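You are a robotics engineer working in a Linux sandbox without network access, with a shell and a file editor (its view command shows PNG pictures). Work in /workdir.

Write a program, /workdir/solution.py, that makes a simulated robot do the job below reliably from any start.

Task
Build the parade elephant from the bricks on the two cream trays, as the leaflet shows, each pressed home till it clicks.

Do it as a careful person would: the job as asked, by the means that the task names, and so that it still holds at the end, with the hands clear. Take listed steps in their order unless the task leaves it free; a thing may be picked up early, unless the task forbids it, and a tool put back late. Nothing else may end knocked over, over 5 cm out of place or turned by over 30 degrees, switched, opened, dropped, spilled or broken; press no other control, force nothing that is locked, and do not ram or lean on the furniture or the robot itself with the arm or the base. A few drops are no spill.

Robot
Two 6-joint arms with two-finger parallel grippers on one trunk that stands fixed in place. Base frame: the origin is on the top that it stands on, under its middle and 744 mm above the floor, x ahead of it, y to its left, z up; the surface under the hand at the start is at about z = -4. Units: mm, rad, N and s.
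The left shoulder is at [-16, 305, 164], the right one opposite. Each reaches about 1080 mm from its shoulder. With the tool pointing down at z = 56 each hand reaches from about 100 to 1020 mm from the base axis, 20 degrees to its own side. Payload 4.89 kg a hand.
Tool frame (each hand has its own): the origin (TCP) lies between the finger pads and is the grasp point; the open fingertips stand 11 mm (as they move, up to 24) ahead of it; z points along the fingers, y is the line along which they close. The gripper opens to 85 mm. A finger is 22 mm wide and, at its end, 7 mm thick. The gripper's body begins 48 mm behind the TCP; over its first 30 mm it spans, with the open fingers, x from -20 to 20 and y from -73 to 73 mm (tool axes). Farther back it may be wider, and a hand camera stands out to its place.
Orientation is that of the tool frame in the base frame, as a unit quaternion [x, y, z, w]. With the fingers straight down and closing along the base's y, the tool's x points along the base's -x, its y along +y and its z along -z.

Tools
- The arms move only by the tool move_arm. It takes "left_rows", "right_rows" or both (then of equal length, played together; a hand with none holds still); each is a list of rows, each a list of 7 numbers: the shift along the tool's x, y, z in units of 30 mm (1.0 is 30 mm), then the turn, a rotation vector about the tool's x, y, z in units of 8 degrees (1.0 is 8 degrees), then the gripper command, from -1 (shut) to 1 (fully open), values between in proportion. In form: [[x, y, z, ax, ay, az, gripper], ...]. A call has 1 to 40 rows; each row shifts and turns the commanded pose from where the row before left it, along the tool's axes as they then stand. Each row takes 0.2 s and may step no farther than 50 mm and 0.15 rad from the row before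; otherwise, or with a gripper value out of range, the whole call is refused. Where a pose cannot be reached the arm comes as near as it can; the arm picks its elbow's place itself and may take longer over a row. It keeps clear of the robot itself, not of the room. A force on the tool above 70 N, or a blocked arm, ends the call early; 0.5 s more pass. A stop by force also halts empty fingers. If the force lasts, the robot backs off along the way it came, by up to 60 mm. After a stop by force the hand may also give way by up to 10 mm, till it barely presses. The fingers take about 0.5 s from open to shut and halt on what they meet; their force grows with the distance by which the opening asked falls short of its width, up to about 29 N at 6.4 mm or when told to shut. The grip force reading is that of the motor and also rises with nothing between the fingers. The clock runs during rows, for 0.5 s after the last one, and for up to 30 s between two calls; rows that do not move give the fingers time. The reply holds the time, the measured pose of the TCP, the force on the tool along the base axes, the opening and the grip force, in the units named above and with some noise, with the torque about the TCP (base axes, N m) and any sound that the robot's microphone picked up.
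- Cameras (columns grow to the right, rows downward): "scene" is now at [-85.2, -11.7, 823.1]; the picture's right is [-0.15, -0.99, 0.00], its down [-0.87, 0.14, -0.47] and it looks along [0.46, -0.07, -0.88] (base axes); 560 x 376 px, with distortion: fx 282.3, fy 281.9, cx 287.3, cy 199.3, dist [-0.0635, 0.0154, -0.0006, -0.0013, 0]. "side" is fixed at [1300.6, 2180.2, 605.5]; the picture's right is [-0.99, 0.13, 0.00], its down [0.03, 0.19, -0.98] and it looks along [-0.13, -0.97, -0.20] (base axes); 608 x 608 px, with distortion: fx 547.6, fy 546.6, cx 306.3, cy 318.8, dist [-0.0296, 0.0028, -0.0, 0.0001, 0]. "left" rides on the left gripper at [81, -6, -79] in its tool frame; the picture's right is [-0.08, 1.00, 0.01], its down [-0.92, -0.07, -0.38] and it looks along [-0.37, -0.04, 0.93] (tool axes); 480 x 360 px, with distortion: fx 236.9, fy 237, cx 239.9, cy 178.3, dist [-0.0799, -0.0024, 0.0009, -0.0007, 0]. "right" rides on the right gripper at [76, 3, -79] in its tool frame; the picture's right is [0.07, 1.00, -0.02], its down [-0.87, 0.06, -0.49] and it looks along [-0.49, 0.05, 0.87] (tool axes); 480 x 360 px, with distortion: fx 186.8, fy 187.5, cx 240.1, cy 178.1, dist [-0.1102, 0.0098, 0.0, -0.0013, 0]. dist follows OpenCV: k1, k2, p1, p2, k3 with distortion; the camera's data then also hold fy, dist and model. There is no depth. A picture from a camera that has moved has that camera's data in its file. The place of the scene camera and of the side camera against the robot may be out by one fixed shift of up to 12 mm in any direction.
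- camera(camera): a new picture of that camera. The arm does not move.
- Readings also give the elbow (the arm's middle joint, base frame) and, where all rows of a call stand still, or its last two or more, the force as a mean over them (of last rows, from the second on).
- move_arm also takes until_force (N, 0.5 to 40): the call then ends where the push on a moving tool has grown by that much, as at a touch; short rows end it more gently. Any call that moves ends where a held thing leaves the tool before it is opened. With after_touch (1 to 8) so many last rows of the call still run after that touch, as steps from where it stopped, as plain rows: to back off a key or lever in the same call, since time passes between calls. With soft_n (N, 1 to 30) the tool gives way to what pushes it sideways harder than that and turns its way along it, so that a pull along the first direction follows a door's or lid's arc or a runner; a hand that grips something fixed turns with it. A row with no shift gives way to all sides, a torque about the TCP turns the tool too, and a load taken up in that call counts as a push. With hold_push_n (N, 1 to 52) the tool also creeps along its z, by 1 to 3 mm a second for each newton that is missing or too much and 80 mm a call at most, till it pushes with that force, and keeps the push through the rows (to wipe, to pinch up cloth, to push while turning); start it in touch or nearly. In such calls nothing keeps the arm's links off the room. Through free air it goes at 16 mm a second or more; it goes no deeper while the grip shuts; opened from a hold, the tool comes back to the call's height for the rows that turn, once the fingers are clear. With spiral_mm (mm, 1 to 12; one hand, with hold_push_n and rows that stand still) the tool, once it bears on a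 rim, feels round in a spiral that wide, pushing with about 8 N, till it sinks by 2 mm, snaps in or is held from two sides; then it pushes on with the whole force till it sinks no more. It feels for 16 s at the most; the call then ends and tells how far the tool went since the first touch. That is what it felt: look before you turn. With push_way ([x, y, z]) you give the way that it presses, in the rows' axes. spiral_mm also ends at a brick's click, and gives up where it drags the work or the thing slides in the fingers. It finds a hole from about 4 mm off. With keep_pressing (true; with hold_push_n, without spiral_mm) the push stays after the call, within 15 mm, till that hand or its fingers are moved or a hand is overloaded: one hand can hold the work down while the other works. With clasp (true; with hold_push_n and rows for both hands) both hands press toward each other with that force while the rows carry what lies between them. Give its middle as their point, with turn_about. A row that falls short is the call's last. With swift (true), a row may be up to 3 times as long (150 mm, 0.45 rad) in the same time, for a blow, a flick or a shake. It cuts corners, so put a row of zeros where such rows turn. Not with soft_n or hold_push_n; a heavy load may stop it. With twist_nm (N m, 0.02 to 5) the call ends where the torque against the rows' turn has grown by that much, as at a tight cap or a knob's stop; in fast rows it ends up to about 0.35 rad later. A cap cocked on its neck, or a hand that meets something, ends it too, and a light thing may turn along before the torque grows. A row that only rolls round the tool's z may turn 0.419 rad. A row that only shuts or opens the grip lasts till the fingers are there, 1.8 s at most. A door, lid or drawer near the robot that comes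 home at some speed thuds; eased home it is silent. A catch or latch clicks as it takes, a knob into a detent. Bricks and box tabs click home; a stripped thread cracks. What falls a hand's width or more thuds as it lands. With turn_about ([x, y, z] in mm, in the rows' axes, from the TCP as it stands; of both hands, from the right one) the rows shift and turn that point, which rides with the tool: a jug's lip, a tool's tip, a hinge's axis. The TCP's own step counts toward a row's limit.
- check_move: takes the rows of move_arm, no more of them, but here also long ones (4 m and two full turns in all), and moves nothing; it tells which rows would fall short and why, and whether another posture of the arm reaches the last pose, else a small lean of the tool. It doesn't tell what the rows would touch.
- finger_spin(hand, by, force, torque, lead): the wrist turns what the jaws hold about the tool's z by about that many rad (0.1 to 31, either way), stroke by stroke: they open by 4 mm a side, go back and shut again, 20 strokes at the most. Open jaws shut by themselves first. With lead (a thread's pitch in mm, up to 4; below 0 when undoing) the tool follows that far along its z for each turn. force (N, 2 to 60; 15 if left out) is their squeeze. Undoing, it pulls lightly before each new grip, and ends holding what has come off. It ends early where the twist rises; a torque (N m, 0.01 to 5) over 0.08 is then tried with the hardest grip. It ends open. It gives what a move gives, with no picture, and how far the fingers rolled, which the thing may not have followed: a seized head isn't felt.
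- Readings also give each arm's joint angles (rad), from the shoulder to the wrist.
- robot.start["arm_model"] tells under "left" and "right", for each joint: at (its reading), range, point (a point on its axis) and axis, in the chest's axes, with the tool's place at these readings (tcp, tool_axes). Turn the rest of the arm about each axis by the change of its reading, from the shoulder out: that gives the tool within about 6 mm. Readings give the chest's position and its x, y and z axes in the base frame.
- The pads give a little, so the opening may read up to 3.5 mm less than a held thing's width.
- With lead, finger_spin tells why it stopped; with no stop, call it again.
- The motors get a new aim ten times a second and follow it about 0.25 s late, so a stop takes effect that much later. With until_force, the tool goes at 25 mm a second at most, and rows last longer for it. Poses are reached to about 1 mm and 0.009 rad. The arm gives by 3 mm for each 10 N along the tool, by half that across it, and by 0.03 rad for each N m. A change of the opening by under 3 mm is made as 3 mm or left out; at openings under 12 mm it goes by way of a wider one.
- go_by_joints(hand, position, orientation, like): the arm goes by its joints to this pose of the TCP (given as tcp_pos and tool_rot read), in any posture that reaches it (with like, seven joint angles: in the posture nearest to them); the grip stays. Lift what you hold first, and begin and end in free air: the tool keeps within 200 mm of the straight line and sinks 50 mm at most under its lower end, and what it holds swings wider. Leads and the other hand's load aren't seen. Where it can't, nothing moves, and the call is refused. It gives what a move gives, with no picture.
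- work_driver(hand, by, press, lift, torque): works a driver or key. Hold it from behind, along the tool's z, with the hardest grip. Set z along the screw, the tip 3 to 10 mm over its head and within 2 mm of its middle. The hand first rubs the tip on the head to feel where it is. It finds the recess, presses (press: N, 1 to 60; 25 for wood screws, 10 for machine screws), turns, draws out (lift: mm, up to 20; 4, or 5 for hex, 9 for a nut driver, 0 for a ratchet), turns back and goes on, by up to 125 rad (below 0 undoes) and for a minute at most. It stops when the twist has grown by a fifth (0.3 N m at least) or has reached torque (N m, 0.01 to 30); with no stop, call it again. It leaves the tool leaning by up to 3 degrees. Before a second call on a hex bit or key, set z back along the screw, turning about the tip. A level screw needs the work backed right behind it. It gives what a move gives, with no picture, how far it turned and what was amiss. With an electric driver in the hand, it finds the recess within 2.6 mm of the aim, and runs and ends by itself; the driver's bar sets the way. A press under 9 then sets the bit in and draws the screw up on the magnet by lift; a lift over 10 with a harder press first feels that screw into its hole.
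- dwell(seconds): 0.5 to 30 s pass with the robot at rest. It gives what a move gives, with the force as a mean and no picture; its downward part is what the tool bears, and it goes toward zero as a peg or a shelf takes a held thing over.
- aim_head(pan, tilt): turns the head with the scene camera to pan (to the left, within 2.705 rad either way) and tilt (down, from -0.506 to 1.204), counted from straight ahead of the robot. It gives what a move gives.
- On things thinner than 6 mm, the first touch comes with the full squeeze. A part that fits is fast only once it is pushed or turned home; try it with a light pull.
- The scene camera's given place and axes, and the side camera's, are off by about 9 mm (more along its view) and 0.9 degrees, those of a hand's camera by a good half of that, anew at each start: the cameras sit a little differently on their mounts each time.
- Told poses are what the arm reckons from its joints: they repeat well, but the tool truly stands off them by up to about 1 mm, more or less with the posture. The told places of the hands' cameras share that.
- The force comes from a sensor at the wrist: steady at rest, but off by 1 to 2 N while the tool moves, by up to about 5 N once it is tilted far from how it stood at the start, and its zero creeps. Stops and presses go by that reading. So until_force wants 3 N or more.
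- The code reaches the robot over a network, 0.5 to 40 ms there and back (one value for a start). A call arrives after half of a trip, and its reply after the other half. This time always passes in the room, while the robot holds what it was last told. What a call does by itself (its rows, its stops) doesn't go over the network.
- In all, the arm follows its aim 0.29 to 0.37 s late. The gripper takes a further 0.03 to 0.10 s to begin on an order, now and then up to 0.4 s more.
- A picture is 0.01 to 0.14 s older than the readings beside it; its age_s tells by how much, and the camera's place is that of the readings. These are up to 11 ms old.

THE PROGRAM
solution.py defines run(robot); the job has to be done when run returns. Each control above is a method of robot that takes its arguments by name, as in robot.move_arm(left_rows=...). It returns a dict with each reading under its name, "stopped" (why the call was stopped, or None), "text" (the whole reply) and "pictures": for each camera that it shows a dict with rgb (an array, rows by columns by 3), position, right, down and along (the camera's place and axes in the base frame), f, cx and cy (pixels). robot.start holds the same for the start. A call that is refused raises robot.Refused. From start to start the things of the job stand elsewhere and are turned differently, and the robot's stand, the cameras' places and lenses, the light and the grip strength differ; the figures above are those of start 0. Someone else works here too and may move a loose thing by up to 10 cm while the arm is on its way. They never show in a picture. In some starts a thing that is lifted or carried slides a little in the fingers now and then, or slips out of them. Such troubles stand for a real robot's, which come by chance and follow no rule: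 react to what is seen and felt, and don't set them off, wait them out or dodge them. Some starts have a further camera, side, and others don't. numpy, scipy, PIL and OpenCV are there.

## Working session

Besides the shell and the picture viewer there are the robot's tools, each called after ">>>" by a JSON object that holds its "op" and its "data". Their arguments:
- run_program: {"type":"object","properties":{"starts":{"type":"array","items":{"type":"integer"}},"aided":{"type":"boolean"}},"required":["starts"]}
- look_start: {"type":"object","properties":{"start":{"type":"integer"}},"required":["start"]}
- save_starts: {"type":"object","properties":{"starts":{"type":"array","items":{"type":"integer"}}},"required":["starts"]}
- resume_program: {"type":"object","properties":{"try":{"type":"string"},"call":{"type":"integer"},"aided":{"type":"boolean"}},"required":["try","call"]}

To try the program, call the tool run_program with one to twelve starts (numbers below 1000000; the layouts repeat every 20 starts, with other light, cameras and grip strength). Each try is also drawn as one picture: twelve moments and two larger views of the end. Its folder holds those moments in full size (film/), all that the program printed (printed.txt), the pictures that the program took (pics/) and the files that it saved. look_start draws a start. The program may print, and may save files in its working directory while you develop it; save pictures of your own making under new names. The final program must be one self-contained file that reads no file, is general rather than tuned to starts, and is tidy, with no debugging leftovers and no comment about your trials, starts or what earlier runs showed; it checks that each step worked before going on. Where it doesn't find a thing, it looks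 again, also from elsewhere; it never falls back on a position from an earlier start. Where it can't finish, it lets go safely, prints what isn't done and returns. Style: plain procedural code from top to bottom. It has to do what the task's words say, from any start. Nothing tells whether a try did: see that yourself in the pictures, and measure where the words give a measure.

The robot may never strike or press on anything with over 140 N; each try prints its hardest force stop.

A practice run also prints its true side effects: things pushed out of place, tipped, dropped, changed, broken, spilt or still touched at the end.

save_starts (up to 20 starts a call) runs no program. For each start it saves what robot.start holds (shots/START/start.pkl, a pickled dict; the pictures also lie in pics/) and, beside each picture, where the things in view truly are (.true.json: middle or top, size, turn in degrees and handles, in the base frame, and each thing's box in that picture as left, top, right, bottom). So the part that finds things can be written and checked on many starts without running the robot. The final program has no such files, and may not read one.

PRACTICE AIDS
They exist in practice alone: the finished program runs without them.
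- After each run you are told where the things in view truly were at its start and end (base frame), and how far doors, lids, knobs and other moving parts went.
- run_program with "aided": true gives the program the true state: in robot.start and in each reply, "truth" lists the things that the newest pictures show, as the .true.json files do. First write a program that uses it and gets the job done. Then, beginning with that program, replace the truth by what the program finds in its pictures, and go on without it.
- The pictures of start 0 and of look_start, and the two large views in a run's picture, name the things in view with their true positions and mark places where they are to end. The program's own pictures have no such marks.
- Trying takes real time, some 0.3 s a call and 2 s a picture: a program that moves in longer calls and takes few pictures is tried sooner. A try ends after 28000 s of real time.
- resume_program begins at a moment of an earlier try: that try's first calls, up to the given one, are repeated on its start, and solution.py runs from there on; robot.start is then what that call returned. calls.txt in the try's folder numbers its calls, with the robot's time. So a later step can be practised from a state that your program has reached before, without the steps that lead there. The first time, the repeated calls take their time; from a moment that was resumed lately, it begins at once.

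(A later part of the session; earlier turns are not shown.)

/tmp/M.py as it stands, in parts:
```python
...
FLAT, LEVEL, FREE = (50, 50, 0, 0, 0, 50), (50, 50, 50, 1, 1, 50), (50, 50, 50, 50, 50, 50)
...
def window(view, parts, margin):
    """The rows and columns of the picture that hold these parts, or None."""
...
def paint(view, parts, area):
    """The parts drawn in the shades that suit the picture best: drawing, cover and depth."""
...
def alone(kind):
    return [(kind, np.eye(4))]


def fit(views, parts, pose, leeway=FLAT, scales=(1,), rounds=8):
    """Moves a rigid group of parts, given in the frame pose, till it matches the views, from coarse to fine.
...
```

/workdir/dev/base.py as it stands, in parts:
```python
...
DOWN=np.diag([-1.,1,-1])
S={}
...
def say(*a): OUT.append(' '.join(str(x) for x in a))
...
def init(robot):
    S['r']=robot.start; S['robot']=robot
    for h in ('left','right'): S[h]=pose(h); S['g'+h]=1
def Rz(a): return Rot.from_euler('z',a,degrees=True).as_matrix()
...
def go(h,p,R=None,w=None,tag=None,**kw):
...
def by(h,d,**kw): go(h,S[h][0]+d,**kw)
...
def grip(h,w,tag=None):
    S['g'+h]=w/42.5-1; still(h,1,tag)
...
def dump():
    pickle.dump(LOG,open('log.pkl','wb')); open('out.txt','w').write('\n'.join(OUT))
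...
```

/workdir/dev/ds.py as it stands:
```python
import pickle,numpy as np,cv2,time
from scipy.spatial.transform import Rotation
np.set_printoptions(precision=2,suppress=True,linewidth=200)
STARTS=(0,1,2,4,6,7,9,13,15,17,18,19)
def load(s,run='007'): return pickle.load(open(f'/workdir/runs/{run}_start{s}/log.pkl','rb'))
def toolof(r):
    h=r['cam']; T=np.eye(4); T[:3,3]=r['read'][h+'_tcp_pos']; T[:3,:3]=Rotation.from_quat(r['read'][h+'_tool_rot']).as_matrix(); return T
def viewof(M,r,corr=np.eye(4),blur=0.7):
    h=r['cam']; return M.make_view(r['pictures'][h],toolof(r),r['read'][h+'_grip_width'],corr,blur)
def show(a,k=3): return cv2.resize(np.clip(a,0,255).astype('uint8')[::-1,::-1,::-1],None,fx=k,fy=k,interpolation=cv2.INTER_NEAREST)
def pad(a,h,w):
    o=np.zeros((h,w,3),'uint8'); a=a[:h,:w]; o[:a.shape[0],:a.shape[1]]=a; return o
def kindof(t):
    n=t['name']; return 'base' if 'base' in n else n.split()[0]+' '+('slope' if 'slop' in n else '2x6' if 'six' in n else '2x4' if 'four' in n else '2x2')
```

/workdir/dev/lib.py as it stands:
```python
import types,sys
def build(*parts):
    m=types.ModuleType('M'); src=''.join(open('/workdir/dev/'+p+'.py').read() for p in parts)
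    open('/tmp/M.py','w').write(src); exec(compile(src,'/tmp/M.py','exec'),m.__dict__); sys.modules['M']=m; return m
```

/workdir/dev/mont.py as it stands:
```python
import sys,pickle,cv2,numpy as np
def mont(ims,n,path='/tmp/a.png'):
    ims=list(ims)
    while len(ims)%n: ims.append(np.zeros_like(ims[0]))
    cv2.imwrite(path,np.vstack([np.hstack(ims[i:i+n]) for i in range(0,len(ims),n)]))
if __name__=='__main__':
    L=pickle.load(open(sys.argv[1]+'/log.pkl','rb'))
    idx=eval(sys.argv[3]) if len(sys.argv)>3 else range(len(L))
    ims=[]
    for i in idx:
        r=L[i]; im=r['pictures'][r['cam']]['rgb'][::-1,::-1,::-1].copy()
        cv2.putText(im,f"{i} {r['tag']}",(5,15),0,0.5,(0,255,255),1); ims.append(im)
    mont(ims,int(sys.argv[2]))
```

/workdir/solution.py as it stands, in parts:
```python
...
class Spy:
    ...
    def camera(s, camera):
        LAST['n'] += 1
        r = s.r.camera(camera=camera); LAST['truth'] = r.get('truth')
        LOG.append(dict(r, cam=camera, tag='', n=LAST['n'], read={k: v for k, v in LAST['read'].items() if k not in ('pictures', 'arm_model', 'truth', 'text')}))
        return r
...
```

```bash
cd /workdir && cat > dev/ov.py <<'E'
import sys; sys.path.insert(0,'/workdir/dev')
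import lib; M=lib.build('p1_model','p2_find')
from M import *
from ds import *
from mont import mont
L=pickle.load(open(sys.argv[1]+'/log.pkl','rb')); O=[]; k=int(sys.argv[4]) if len(sys.argv)>4 else 4
for i in eval(sys.argv[3]):
    r=L[i]; v=viewof(M,r,r['corr'],r['blur'])
    parts=[(r['load']['kind'],v['tool']@r['load']['pose'])] if 'load' in r else [(r['part']['kind'],r['part']['pose'])]
    p,l=fit([v],alone(parts[0][0]),parts[0][1],(5,5,5,1,5,1) if 'load' in r else FLAT); parts=[(parts[0][0],p)]
    w=window(v,parts,12); d=paint(v,parts,w)[0]; print(i,l)
    O+=[pad(show(v['rgb'][w],k),400,400),pad(show(d*(0.4+0.6*v['free'][w][...,None]),k),400,400)]
mont(O,int(sys.argv[2]))
E
python3 dev/ov.py runs/010_start4 4 "[24,25,29,32,37,39]"
```

```text
24 0.7070080041885376
25 0.6872276067733765
29 0.6155274510383606
32 0.8335910439491272
37 0.824008584022522
39 0.8216404914855957
```

View /tmp/a.png

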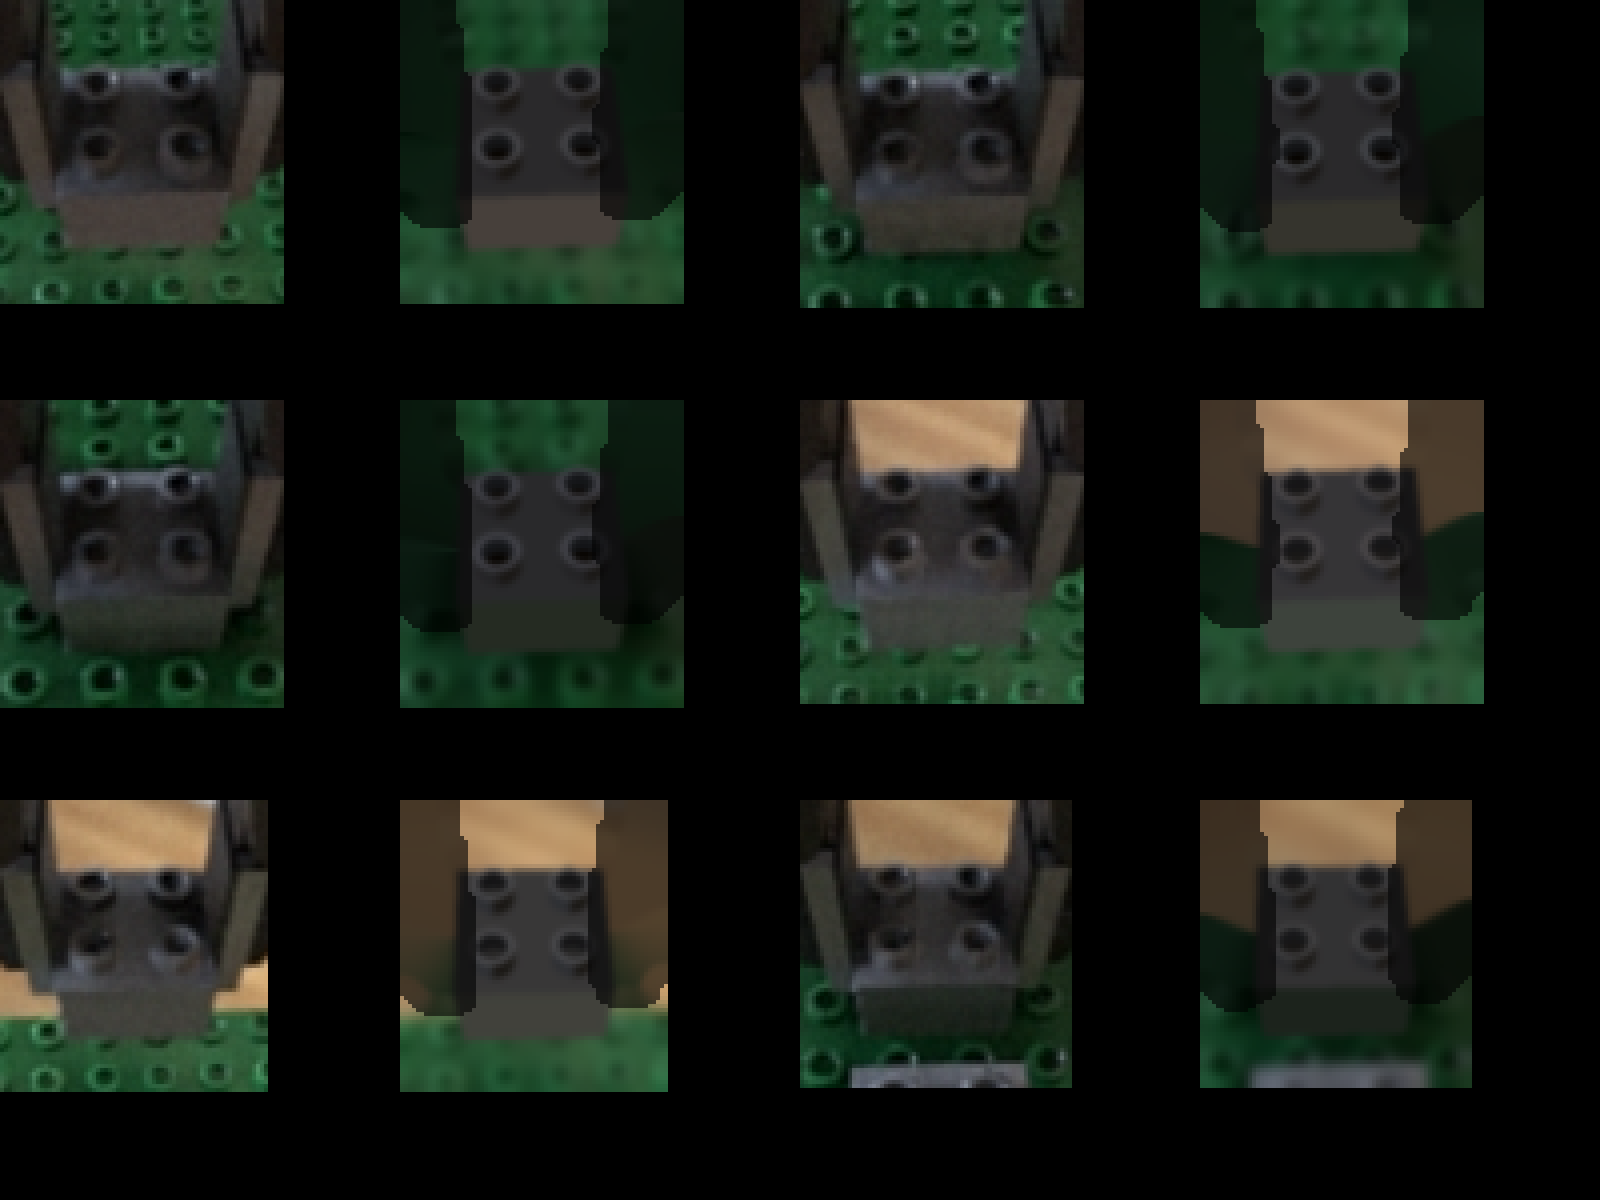

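```bash
cd /workdir && cat dev/base.py - > solution.py <<'E'
def ori(yaw): return Rz(yaw)@DOWN
def tr(h):
    r=S['robot'].camera(camera=h); say([(t['name'][:5],t['centre'],t['foot_top_z'],t['tilt']) for t in r['truth'] if abs(t['centre'][1]-28)<60])
def run(robot):
    init(robot); h='right'; S['gright']=-1
    say(list(robot.start.keys()))
    grip(h,40,'open'); by(h,[0,0,40],tag='up'); tr(h)
    grip(h,9,'shut')
    for p in ((439.3,56.3),(396,34),(339,5)):
        go(h,[*p,62],tag='over')
        for f in (3,8,14,20,28,36):
            by(h,[0,0,-30],step=1,until_force=f,tag=f'push{f}')
            if S['r'].get('heard'): say(S['r']['text'][-300:])
        by(h,[0,0,15],tag='up'); tr(h)
    dump()
E
```

```text
(no output)
```

>>> {"op": "resume_program", "data": {"try": "010_start4", "call": 149, "aided": true}}

```text
start 4: the program ran to its end; ended at 282 s after 31 calls; force stops 0; side effects: none; picture: runs/011_start4/film.png
truly, at the start (base frame, mm): green base plate middle [380.0, 28.0, 2.0], turned 27.0 degrees; grey two-by-two brick middle [401.0, -209.0, 12.0], turned 87.0 degrees; grey two-by-two brick middle [430.0, -131.0, 12.0], turned 33.0 degrees; grey two-by-two brick middle [472.0, 357.0, 12.0], turned 142.0 degrees; grey two-by-two brick middle [456.0, 309.0, 12.0], turned 156.0 degrees; grey two-by-two brick middle [306.0, 402.0, 12.0], turned -106.0 degrees; grey two-by-two brick middle [280.0, -186.0, 12.0], turned -108.0 degrees; grey two-by-six brick middle [368.0, -131.0, 12.0], turned 92.0 degrees; grey two-by-two brick middle [197.0, 162.0, 8.0], turned -87.0 degrees; red two-by-four brick middle [319.0, -127.0, 12.0], turned -90.0 degrees; grey two-by-two sloped brick middle [393.0, 239.0, 12.0], turned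 62.0 degrees; grey two-by-four brick middle [456.0, 214.0, 12.0], turned -93.0 degrees; pink two-by-two sloped brick middle [262.0, -309.0, 12.0], turned -177.0 degrees; pink two-by-two sloped brick middle [421.0, 391.0, 12.0], turned 79.0 degrees; grey two-by-two sloped brick middle [346.0, 301.0, 12.0], turned -24.0 degrees; yellow two-by-two brick middle [253.0, -139.0, 12.0], turned 11.0 degrees
truly, at the end (base frame, mm): green base plate middle [382.0, 27.0, 2.0], turned 27.0 degrees; grey two-by-two brick middle [401.0, -209.0, 12.0], turned 87.0 degrees; grey two-by-two brick middle [439.0, 57.0, 15.0], turned 27.0 degrees; grey two-by-two brick middle [339.0, 6.0, 14.0], turned 117.0 degrees; grey two-by-two brick middle [396.0, 35.0, 14.0], turned -153.0 degrees; grey two-by-two brick middle [306.0, 402.0, 12.0], turned -106.0 degrees; grey two-by-two brick middle [280.0, -186.0, 12.0], turned -108.0 degrees; grey two-by-six brick middle [368.0, -131.0, 12.0], turned 92.0 degrees; grey two-by-two brick middle [197.0, 162.0, 8.0], turned -87.0 degrees; red two-by-four brick middle [319.0, -127.0, 12.0], turned -90.0 degrees; grey two-by-two sloped brick middle [393.0, 239.0, 12.0], turned 62.0 degrees; grey two-by-four brick middle [456.0, 214.0, 12.0], turned -93.0 degrees; pink two-by-two sloped brick middle [262.0, -309.0, 12.0], turned -177.0 degrees; pink two-by-two sloped brick middle [421.0, 391.0, 12.0], turned 79.0 degrees; grey two-by-two sloped brick middle [346.0, 301.0, 12.0], turned -24.0 degrees; yellow two-by-two brick middle [253.0, -139.0, 12.0], turned 11.0 degrees
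```

```bash
cd /workdir && cat runs/011*/out.txt | sed 's/stopped in row.*tool got//; s/{.stopped.*//' | cut -c1-420
```

```text
['stopped', 'text', 'time', 'left_tcp_pos', 'left_tool_rot', 'left_contact_force', 'left_moment', 'left_grip_width', 'left_grip_force', 'left_joint angles', 'left_elbow', 'right_tcp_pos', 'right_tool_rot', 'right_contact_force', 'right_moment', 'right_grip_width', 'right_grip_force', 'right_joint angles', 'right_elbow', "right joints allow a turn about the tool's z of", 'chest position', 'chest axes', 'head pan, tilt
open [439.6  56.2  33.3] e [ 0.  -0.1 -0.1] w 40.4 0.1 F [0.5, 0.3, 0.5] [-0.05, 0.1, 0.02] t 224.4 None {}
up [439.2  55.7  72.8] e [-0.4 -0.6 -0.6] w 40.4 0.1 F [0.3, 0.2, 0.1] [-0.04, 0.07, -0.02] t 225.3 None {}
[('green', [381.0, 27.0, 2.0], [-4.0, 7.0], 0), ('grey ', [439.0, 56.0, 15.0], [3.0, 27.0], 2), ('grey ', [339.0, 5.0, 15.0], [3.0, 27.0], 1), ('grey ', [396.0, 34.0, 15.0], [3.0, 26.0], 1)]
shut [438.9  55.9  73.9] e [-0.7 -0.4  0.5] w 8.8 0.1 F [0.3, 0.5, 0.1] [-0.08, 0.05, -0.01] t 226.5 None {}
over [439.4  56.   62.3] e [ 0.1 -0.3  0.3] w 8.8 0.1 F [0.8, -0.1, 0.4] [0.0, 0.11, 0.03] t 227.4 None {}
push3 [439.   56.5  51.1] e [-0.3  0.2  0. ] w 8.8 0.0 F [0.4, 0.2, 0.8] [0.0, 0.05, 0.0] t 230.8 "}
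push8 [439.   56.5  51.1] e [-0.3  0.2  0. ] w 8.8 0.2 F [0.4, 0.4, 1.0] [-0.04, 0.05, 0.01] t 232.5 "}
push14 [439.   56.4  51.1] e [-0.3  0.1  0. ] w 8.8 0.1 F [0.4, 0.4, 1.4] [0.0, 0.04, 0.0] t 234.6 "}
push20 [439.   56.4  51. ] e [-0.3  0.1  0. ] w 8.8 0.1 F [0.5, 0.5, 1.3] [-0.01, 0.04, 0.02] t 237.3 "}
push28 [438.9  56.4  51. ] e [-0.4  0.1  0. ] w 8.8 0.1 F [0.4, 0.3, 1.7] [-0.02, 0.04, 0.0] t 240.5 "}
push36 [438.8  56.3  51. ] e [-0.5  0.   0. ] w 8.8 0.0 F [0.3, 0.6, 2.2] [-0.04, 0.01, 0.03] t 244.3 "}
 position: [-0.1, -0.0, 163.8]
chest axes: [[1.0, 0.0, 0.0], [0.0, 1.0, 0.0], [0.0, 0.0, 1.0]]
head pan, tilt: [0.04, 1.108]
heard: click

up [438.5  55.9  65.1] e [-0.8 -0.4 -0.9] w 8.8 0.2 F [0.3, 0.0, 0.0] [0.0, 0.09, 0.0] t 245.2 None {}
[('green', [382.0, 27.0, 2.0], [-4.0, 7.0], 0), ('grey ', [439.0, 56.0, 15.0], [3.0, 26.0], 1), ('grey ', [339.0, 5.0, 15.0], [3.0, 27.0], 1), ('grey ', [396.0, 34.0, 15.0], [3.0, 26.0], 1)]
over [395.8  34.   61.3] e [-0.2  0.  -0.7] w 8.8 0.1 F [0.3, 0.1, 0.3] [-0.01, 0.07, 0.03] t 246.4 None {}
push3 [395.3  33.7  50.9] e [-0.7 -0.3  0. ] w 8.8 0.1 F [0.5, 0.2, 1.1] [-0.01, 0.05, 0.05] t 249.6 "}
push8 [395.4  33.9  50.8] e [-0.6 -0.1  0. ] w 8.8 0.1 F [0.8, 0.4, 1.3] [-0.02, 0.06, 0.05] t 251.2 "}
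push14 [395.6  34.1  50.8] e [-0.4  0.1  0. ] w 8.8 0.1 F [1.0, 0.3, 1.7] [0.0, 0.04, 0.04] t 253.2 "}
push20 [395.5  34.   50.8] e [-0.5  0.   0. ] w 8.8 0.1 F [0.1, 0.3, 1.1] [-0.06, 0.03, 0.03] t 255.9 "}
push28 [395.5  34.   50.8] e [-0.5  0.   0. ] w 8.8 0.0 F [1.0, 0.1, 1.9] [-0.03, 0.05, 0.02] t 259.2 "}
push36 [395.5  34.   50.8] e [-0.5  0.   0. ] w 8.8 0.2 F [1.0, 0.1, 1.9] [-0.04, 0.09, 0.01] t 263.2 "}
up [395.2  33.9  65.1] e [-0.8 -0.1 -0.7] w 8.8 0.0 F [0.0, 0.3, 0.0] [-0.04, 0.0, 0.0] t 264.1 None {}
[('green', [382.0, 27.0, 2.0], [-4.0, 7.0], 0), ('grey ', [439.0, 56.0, 15.0], [3.0, 26.0], 1), ('grey ', [339.0, 5.0, 15.0], [3.0, 27.0], 1), ('grey ', [396.0, 34.0, 14.0], [3.0, 26.0], 0)]
over [338.    4.6  61.2] e [-1.  -0.4 -0.8] w 8.8 0.0 F [0.5, 0.2, 0.1] [-0.06, 0.09, 0.03] t 265.2 None {}
push3 [337.9   4.9  50.9] e [-1.1 -0.1  0. ] w 8.8 0.1 F [0.5, 0.3, 0.9] [-0.07, 0.07, 0.03] t 268.4 "}
push8 [338.    5.   50.9] e [-1.  0.  0.] w 8.8 0.0 F [0.8, 0.3, 1.5] [-0.05, 0.07, 0.02] t 269.9 "}
push14 [338.2   5.1  50.9] e [-0.8  0.1  0. ] w 8.8 0.0 F [1.3, 0.4, 1.8] [-0.06, 0.09, 0.02] t 271.9 "}
push20 [338.2   5.   50.8] e [-0.8  0.   0. ] w 8.8 0.1 F [1.1, 0.2, 1.7] [-0.03, 0.06, 0.02] t 274.5 "}
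 position: [-0.1, -0.0, 163.8]
chest axes: [[1.0, 0.0, 0.0], [0.0, 1.0, 0.0], [0.0, 0.0, 1.0]]
head pan, tilt: [0.04, 1.108]
heard: click

push28 [337.9   4.9  50.7] e [-1.1 -0.1  0. ] w 8.8 0.4 F [0.0, -0.1, 1.7] [-0.04, 0.05, 0.01] t 277.7 "}
push36 [337.9   5.   50.7] e [-1.1  0.   0. ] w 8.8 0.0 F [0.5, -0.1, 2.1] [-0.08, 0.06, 0.02] t 281.3 "}
up [337.6   4.6  64.9] e [-1.4 -0.4 -0.8] w 8.8 0.1 F [0.8, 0.3, 0.1] [-0.06, 0.15, 0.01] t 282.2 None {}
[('green', [382.0, 27.0, 2.0], [-4.0, 7.0], 0), ('grey ', [439.0, 57.0, 15.0], [3.0, 26.0], 1), ('grey ', [339.0, 6.0, 14.0], [3.0, 26.0], 0), ('grey ', [396.0, 35.0, 14.0], [3.0, 26.0], 0)]
```

```bash
cd /workdir && cat dev/p1_model.py
```

```text
"""Builds the leaflet's parade elephant on the green plate.

The hand cameras are calibrated on the plate.  Parts are found, and measured in the fingers,
by fitting drawings of their known shapes to the pictures.  Units: mm, degrees, N.
"""
import functools
import itertools

import cv2
import numpy as np
from scipy.optimize import least_squares
from scipy.spatial import ConvexHull
from scipy.spatial.transform import Rotation

# ---------------------------------------------------------------- the kit and the leaflet

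PITCH, BRICK, THIN = 16.0, 19.2, 6.4
STUD_HEIGHT, STUD_RADIUS, HOLE_RADIUS = 4.5, 4.3, 3.1
SLOPE_LIP = 5.0
TRAY_FLOOR, TRAY_RIM = 4.0, 13.0

# kind: colour, studs along x, studs along y, height, whether it slopes down toward +x
KINDS = {
    'base': ('green', 10, 6, 6.0, False),
    'grey 2x2': ('grey', 2, 2, BRICK, False),
    'grey 2x4': ('grey', 4, 2, BRICK, False),
    'grey 2x6': ('grey', 6, 2, BRICK, False),
    'grey slope': ('grey', 2, 2, BRICK, True),
    'pink slope': ('pink', 2, 2, BRICK, True),
    'red 2x4': ('red', 4, 2, BRICK, False),
    'yellow 2x2': ('yellow', 2, 2, BRICK, False),
    'red plate': ('red', 2, 2, THIN, False),
    'orange plate': ('orange', 4, 2, THIN, False),
}

# leaflet step, kind, middle in studs from the plate's middle, layer, turn on the plate
LEAFLET = [
    (2, 'grey 2x2', -3, 0, 0, 0), (2, 'grey 2x2', 1, 0, 0, 0), (2, 'grey 2x2', 4, 0, 0, 0),
    (3, 'grey 2x2', -3, 0, 1, 0), (3, 'grey 2x2', 1, 0, 1, 0), (3, 'grey 2x2', 4, 0, 1, 0),
    (4, 'grey 2x2', 4, 0, 2, 0), (4, 'grey 2x6', -1, 0, 2, 0),
    (5, 'red 2x4', -1, 0, 3, 90),
    (6, 'grey 2x4', 3, 0, 3, 0), (6, 'grey slope', -3, 0, 3, 180),
    (7, 'pink slope', 2, -1, 4, -90), (7, 'pink slope', 2, 1, 4, 90),
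    (8, 'yellow 2x2', -1, 0, 4, 0), (8, 'grey slope', 4, 0, 4, 0),
    (9, 'orange plate', -1, 0, 5, 90), (9, 'red plate', 2, 0, 5, 0),
]

# ---------------------------------------------------------------- geometry


def frame(position=(0, 0, 0), turn=(0, 0, 0)):
    """4x4 pose from a position and a rotation vector."""
    pose = np.eye(4)
    pose[:3, :3] = cv2.Rodrigues(np.radians(np.array(turn, float)))[0]
    pose[:3, 3] = position
    return pose


def turn_of(pose):
    return Rotation.from_matrix(pose[:3, :3]).as_rotvec(degrees=True)


def yaw_of(pose):
    return np.degrees(np.arctan2(pose[1, 0], pose[0, 0]))


def wrap(angle, period=360.0):
    return (angle + period / 2) % period - period / 2


def apply(pose, points):
    return np.asarray(points, float) @ pose[:3, :3].T + pose[:3, 3]


inv, norm = np.linalg.inv, np.linalg.norm


def box(xs, ys, zs):
    return np.array(list(itertools.product(xs, ys, zs)), float)


def planes_of(corners):
    return np.unique(ConvexHull(corners).equations.round(6) + 0.0, axis=0)


@functools.cache
def shape(kind):
    """Corners, face planes and stud feet of a part; its origin is the middle of its underside."""
    _, nx, ny, height, sloped = KINDS[kind]
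    a, b = nx * PITCH / 2 - 0.1, ny * PITCH / 2 - 0.1
    corners = box((-a, a), (-b, b), (0, height))
    studs = box((np.arange(nx) - (nx - 1) / 2) * PITCH, (np.arange(ny) - (ny - 1) / 2) * PITCH, [height])
    if sloped:
        corners = np.vstack([box([-a], (-b, b), (0, height)), box([0], (-b, b), [height]),
                             box([a], (-b, b), (0, SLOPE_LIP))])
        studs = studs[studs[:, 0] < 0]
    return corners, planes_of(corners), studs


CAMERA_BOX, WRIST_BOX = box((30, 105), (-25, 25), (-115, -65)), box((-60, 60), (-60, 60), (-300, -130))


def tip_ahead(opening):
    """How far the fingertips stand ahead of the TCP."""
    return np.sqrt(57.1 ** 2 - (opening / 2 - 4.9) ** 2) - 32.9


def gripper_solids(opening):
    """Corners of the convex pieces of the gripper, in the tool frame."""
    y, tip = opening / 2, tip_ahead(opening)
    finger = np.vstack([box((-11, 11), (y, y + 7.5), [tip]), box((-11, 11), (y, y + 15), (tip - 20, tip - 38))])
    links = np.vstack([box((-19.5, 19.5), (y + 1, y + 31), [tip - 38]), box((-20, 20), (4, 73), [-78])])
    body = np.vstack([box((-20, 20), (-40, 40), [-48]), box((-40, 40), (-45, 45), [-80])])
    return [finger, finger * (1, -1, 1), links, links * (1, -1, 1), body]


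def cast(planes, origin, rays):
    """Distance along each ray to a convex solid (inf where it misses), and the face met."""
    slope = rays @ planes[:, :3].T.astype(np.float32)
    slope[slope == 0] = 1e-9
    reach = -(planes[:, :3] @ origin + planes[:, 3]).astype(np.float32) / slope
    entries = np.where(slope < 0, reach, -np.inf)
    near, far = entries.max(-1), np.where(slope > 0, reach, np.inf).min(-1)
    return np.where((near < far) & (near > 0), near, np.inf), entries.argmax(-1)


# ---------------------------------------------------------------- drawing parts and fitting them to pictures

SHADES, FINE, FIELD = 14, 3, 1.55
FLAT, LEVEL, FREE = (50, 50, 0, 0, 0, 50), (50, 50, 50, 1, 1, 50), (50, 50, 50, 50, 50, 50)


def project(view, points):
    p = apply(inv(view['pose']), points)
    depth = np.maximum(p[..., 2], 0.2 * np.hypot(p[..., 0], p[..., 1]) + 1e-6)
    x, y = p[..., 0] / depth, p[..., 1] / depth
    fx, fy, cx, cy, k1, k2, p1, p2, k3 = view['lens']
    r2 = np.minimum(x * x + y * y, FIELD ** 2)
    radial = 1 + r2 * (k1 + r2 * (k2 + r2 * k3))
    return np.stack([fx * (x * radial + 2 * p1 * x * y + p2 * (r2 + 2 * x * x)) + cx,
                     fy * (y * radial + 2 * p2 * x * y + p1 * (r2 + 2 * y * y)) + cy], -1)


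@functools.cache
def pixel_rays(lens, rows, columns):
    fx, fy, cx, cy = lens[:4]
    grid = np.dstack(np.meshgrid(np.arange(columns), np.arange(rows))).astype(float).reshape(-1, 1, 2)
    flat = cv2.undistortPointsIter(grid, np.array([[fx, 0, cx], [0, fy, cy], [0, 0, 1]]), np.array(lens[4:]),
                                   None, None, (cv2.TERM_CRITERIA_COUNT, 40, 0))
    return np.dstack([flat.reshape(rows, columns, 2), np.ones((rows, columns))]).astype(np.float32)


def grow(mask, pixels):
    disc = cv2.getStructuringElement(cv2.MORPH_ELLIPSE, (2 * pixels + 1, 2 * pixels + 1))
    return cv2.dilate(mask.astype(np.uint8), disc) > 0


def smooth(image, sigma):
    return cv2.GaussianBlur(image.astype(np.float32), (0, 0), sigma).reshape(image.shape)


def make_view(picture, tool, opening, correction, blur):
    """A hand camera's picture with its corrected pose and the pixels that the gripper leaves free."""
    told = frame(picture['position'])
    told[:3, :3] = Rotation.from_matrix(np.array([picture[k] for k in ('right', 'down', 'along')]).T).as_matrix()
    lens = (picture['f'], picture.get('fy', picture['f']), picture['cx'], picture['cy'], *picture.get('dist', [0] * 5))
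    rgb = np.asarray(picture['rgb'], np.float32)
    rays = pixel_rays(lens, *rgb.shape[:2])
    mount = inv(tool) @ told @ correction
    coarse = rays[::2, ::2] @ mount[:3, :3].T.astype(np.float32)
    hidden = np.any([np.isfinite(cast(planes_of(solid), mount[:3, 3], coarse)[0])
                     for solid in gripper_solids(opening)], 0)
    hidden = cv2.resize(hidden.astype(np.uint8), rgb.shape[1::-1], interpolation=cv2.INTER_NEAREST)
    free = ~grow(hidden, 3) & (norm(rays[..., :2], axis=-1) < FIELD)
    return {'rgb': rgb, 'rays': rays, 'lens': lens, 'told': told, 'pose': told @ correction,
            'tool': tool, 'free': free, 'blur': blur}


def window(view, parts, margin):
    """The rows and columns of the picture that hold these parts, or None."""
    pixels = np.vstack([project(view, apply(pose, shape(kind)[0] + (0, 0, lift)))
                        for kind, pose in parts for lift in (0, STUD_HEIGHT)])
    low = np.maximum(np.floor(pixels.min(0)) - margin, 0).astype(int)
    high = np.minimum(np.ceil(pixels.max(0)) + margin + 1, view['rgb'].shape[1::-1]).astype(int)
    return (slice(low[1], high[1]), slice(low[0], high[0])) if (high - low).min() > 2 else None


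def cast_part(kind, origin, rays):
    """Distance and shade number (face, stud ring, hole, stud wall) for rays given in the part's frame."""
    _, planes, studs = shape(kind)
    depth, shade = cast(planes, origin, rays)
    foot = studs[0, 2]
    rise = np.where(np.abs(rays[..., 2]) < 1e-4, -1e-4, rays[..., 2])
    to_top, to_foot = (foot + STUD_HEIGHT - origin[2]) / rise, (foot - origin[2]) / rise
    flat = rays[..., :2]
    middle = origin[:2] + flat * ((to_top + to_foot) / 2)[..., None]
    stud = np.clip(np.round((middle - studs[0, :2]) / PITCH) * PITCH + studs[0, :2], studs[0, :2], studs[-1, :2])
    start = origin[:2] - stud
    a, b = (flat ** 2).sum(-1) + 1e-9, (flat * start).sum(-1)
    square = b * b - a * ((start ** 2).sum(-1) - STUD_RADIUS ** 2)
    root = np.sqrt(np.maximum(square, 0))
    near = np.maximum((-b - root) / a, np.minimum(to_top, to_foot))
    met = (square > 0) & (near < np.minimum((-b + root) / a, np.maximum(to_top, to_foot))) & (near < depth) & (near > 0)
    entry = start[met] + flat[met] * near[met, None]
    floor = norm(start[met] + flat[met] * to_foot[met, None], axis=-1) < HOLE_RADIUS
    top = np.where(norm(entry, axis=-1) > HOLE_RADIUS, 7, 8 + floor)
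    shade[met] = np.where(near[met] == to_top[met], top, 10 + (entry[:, 0] > 0) + 2 * (entry[:, 1] > 0))
    depth[met] = near[met]
    return depth, shade


def draw(view, parts, area, fine=FINE):
    """Label picture (0 is background) and depth of the parts in an area, with fine x fine samples a pixel."""
    rays = cv2.resize(view['rays'][area], None, fx=fine, fy=fine, interpolation=cv2.INTER_LINEAR)
    labels, depth = np.zeros(rays.shape[:2], int), np.full(rays.shape[:2], np.inf, np.float32)
    for number, (kind, pose) in enumerate(parts):
        own = window(view, [(kind, pose)], 5 if kind == 'base' else 2)
        if own is None:
            continue
        own = tuple(slice(max(o.start - w.start, 0) * fine, max(o.stop - w.start, 0) * fine) for o, w in zip(own, area))
        if labels[own].size:
            camera = (inv(pose) @ view['pose']).astype(np.float32)
            distance, shade = cast_part(kind, camera[:3, 3], rays[own] @ camera[:3, :3].T)
            front = distance < depth[own]
            depth[own][front] = distance[front]
            labels[own][front] = 1 + number * SHADES + shade[front]
    return labels, depth


def paint(view, parts, area):
    """The parts drawn in the shades that suit the picture best: drawing, cover and depth."""
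    labels, depth = draw(view, parts, area)
    seen, free = view['rgb'][area], view['free'][area]
    rows, columns = free.shape
    present = np.bincount(labels.ravel()) > 0
    present[0] = True
    count = present.sum()
    pixel = np.arange(rows * columns).reshape(rows, columns).repeat(FINE, 0).repeat(FINE, 1)
    share = np.bincount((pixel * count + (np.cumsum(present) - 1)[labels]).ravel(), minlength=rows * columns * count)
    share = smooth(share.reshape(rows, columns, count), view['blur']) / FINE ** 2
    cover = 1 - share[..., 0]
    outside = ((cover < 0.02) & free)[..., None]
    behind = ((smooth(seen * outside, 1.5) + 1e-3 * smooth(seen * outside, 5))
              / (smooth(outside, 1.5) + 1e-3 * smooth(outside, 5) + 1e-12))
    drawing = behind * share[..., :1]
    used = free & (cover > 0.02)
    basis, wanted = share[used][:, 1:].astype(float), (seen - drawing)[used]
    if used.any():
        mean = wanted.sum(0) / basis.sum()
        shades = np.linalg.solve(basis.T @ basis + 0.3 * np.eye(count - 1), basis.T @ wanted + 0.3 * mean)
        drawing = drawing + share[..., 1:] @ shades.astype(np.float32)
    depth = cv2.erode(np.minimum(depth[FINE // 2::FINE, FINE // 2::FINE], 1e4), np.ones((5, 5), np.uint8))
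    return drawing, cover, depth


def mismatch(view, parts, pivot):
    """Normal equations for a small move of the parts (shift and turn in the pivot's axes), and how alike they look."""
    area = window(view, parts, 7)
    if area is None:
        return np.zeros((6, 6)), np.zeros(6), 0.0
    drawing, cover, depth = paint(view, parts, area)
    used = view['free'][area] & (depth < 1e4)
    if used.sum() < 30:
        return np.zeros((6, 6)), np.zeros(6), 0.0
    points = apply(inv(pivot) @ view['pose'], view['rays'][area][used] * depth[used, None])
    pixels = project(view, apply(pivot, points))
    by_row, by_column = np.gradient(drawing, axis=(0, 1))
    stack = np.zeros(drawing.shape + (8,), np.float32)
    for axis, step in enumerate(np.eye(6) * 0.01):
        flow = (project(view, apply(pivot @ frame(step[:3], step[3:]), points)) - pixels) / 0.01
        stack[used, :, axis] = -by_column[used] * flow[:, :1] - by_row[used] * flow[:, 1:]
    stack[used, :, 6], stack[used, :, 7] = view['rgb'][area][used], drawing[used]
    stack = stack.reshape(*used.shape, 24)
    detail = (stack[used] - smooth(stack, 2.0)[used] / smooth(used, 2.0)[used, None]).reshape(-1, 3, 8)
    detail -= 0.5 * detail.mean(1, keepdims=True)
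    change, seen, drawn = detail[..., :6], detail[..., 6], detail[..., 7]
    error = ((seen - drawn) ** 2).sum(1)
    local = np.zeros(used.shape, np.float32)
    local[used] = error
    weight = 1 / (smooth(local, 2.0)[used] / smooth(used, 2.0)[used] + np.median(error) + 1)
    weighted = (change * weight[:, None, None]).reshape(-1, 6).astype(float)
    likeness = (seen * drawn).sum() / np.sqrt((seen ** 2).sum() * (drawn ** 2).sum() + 1e-6)
    return weighted.T @ change.reshape(-1, 6), weighted.T @ (seen - drawn).ravel(), likeness


def shrunk(view, factor):
    """The view at a lower resolution."""
    if factor == 1:
        return view
    rgb, rays, free = (cv2.resize(view[key].astype(np.float32), None, fx=1 / factor, fy=1 / factor, interpolation=cv2.INTER_AREA)
                       for key in ('rgb', 'rays', 'free'))
    fx, fy, cx, cy, *distortion = view['lens']
    lens = (fx / factor, fy / factor, (cx + 0.5) / factor - 0.5, (cy + 0.5) / factor - 0.5, *distortion)
    return dict(view, rgb=smooth(rgb, 0.7), rays=rays, free=free > 0.9, lens=lens, blur=0.8)


def without(view, parts):
    """The view less the pixels that these parts cover."""
    area, free = window(view, parts, 6) if parts else None, view['free'].copy()
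    if area:
        free[area] &= ~grow(draw(view, parts, area, 1)[0] > 0, 2)
    return dict(view, free=free)


def share_in_view(view, parts):
    """The share of the parts' studs that lie in the free part of the picture."""
    pixels = np.vstack([project(view, apply(pose, shape(kind)[2])) for kind, pose in parts])
    return cv2.remap(view['free'].astype(np.uint8), pixels[None].astype(np.float32), None, cv2.INTER_NEAREST).mean()


def placed(pose, parts):
    return [(kind, pose @ place) for kind, place in parts]


def alone(kind):
    return [(kind, np.eye(4))]


def fit(views, parts, pose, leeway=FLAT, scales=(1,), rounds=8):
    """Moves a rigid group of parts, given in the frame pose, till it matches the views, from coarse to fine.

    leeway says how far each shift and turn may be expected to go.  Gives the pose and the likeness (1 at best).
    """
    stiffness = np.diag(1 / np.maximum(leeway, 1e-4) ** 2)
    moved = np.zeros(6)
    for scale in scales:
        scaled = [shrunk(view, scale) for view in views]
        for _ in range(rounds):
            normals, pulls, likenesses = zip(*[mismatch(view, placed(pose, parts), pose) for view in scaled])
            step = np.linalg.solve(sum(normals) + stiffness, sum(pulls) - stiffness @ moved)
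            step /= max(1.0, np.abs(step).max() / (3 * scale))
            pose, moved = pose @ frame(step[:3], step[3:]), moved + step
            if np.abs(step).max() < 0.04 * scale ** 2:
                break
    weights = [min(1.0, share_in_view(view, placed(pose, parts)) / 0.4) for view in views]
    return pose, np.dot(weights, likenesses) / max(1.0, sum(weights))
```

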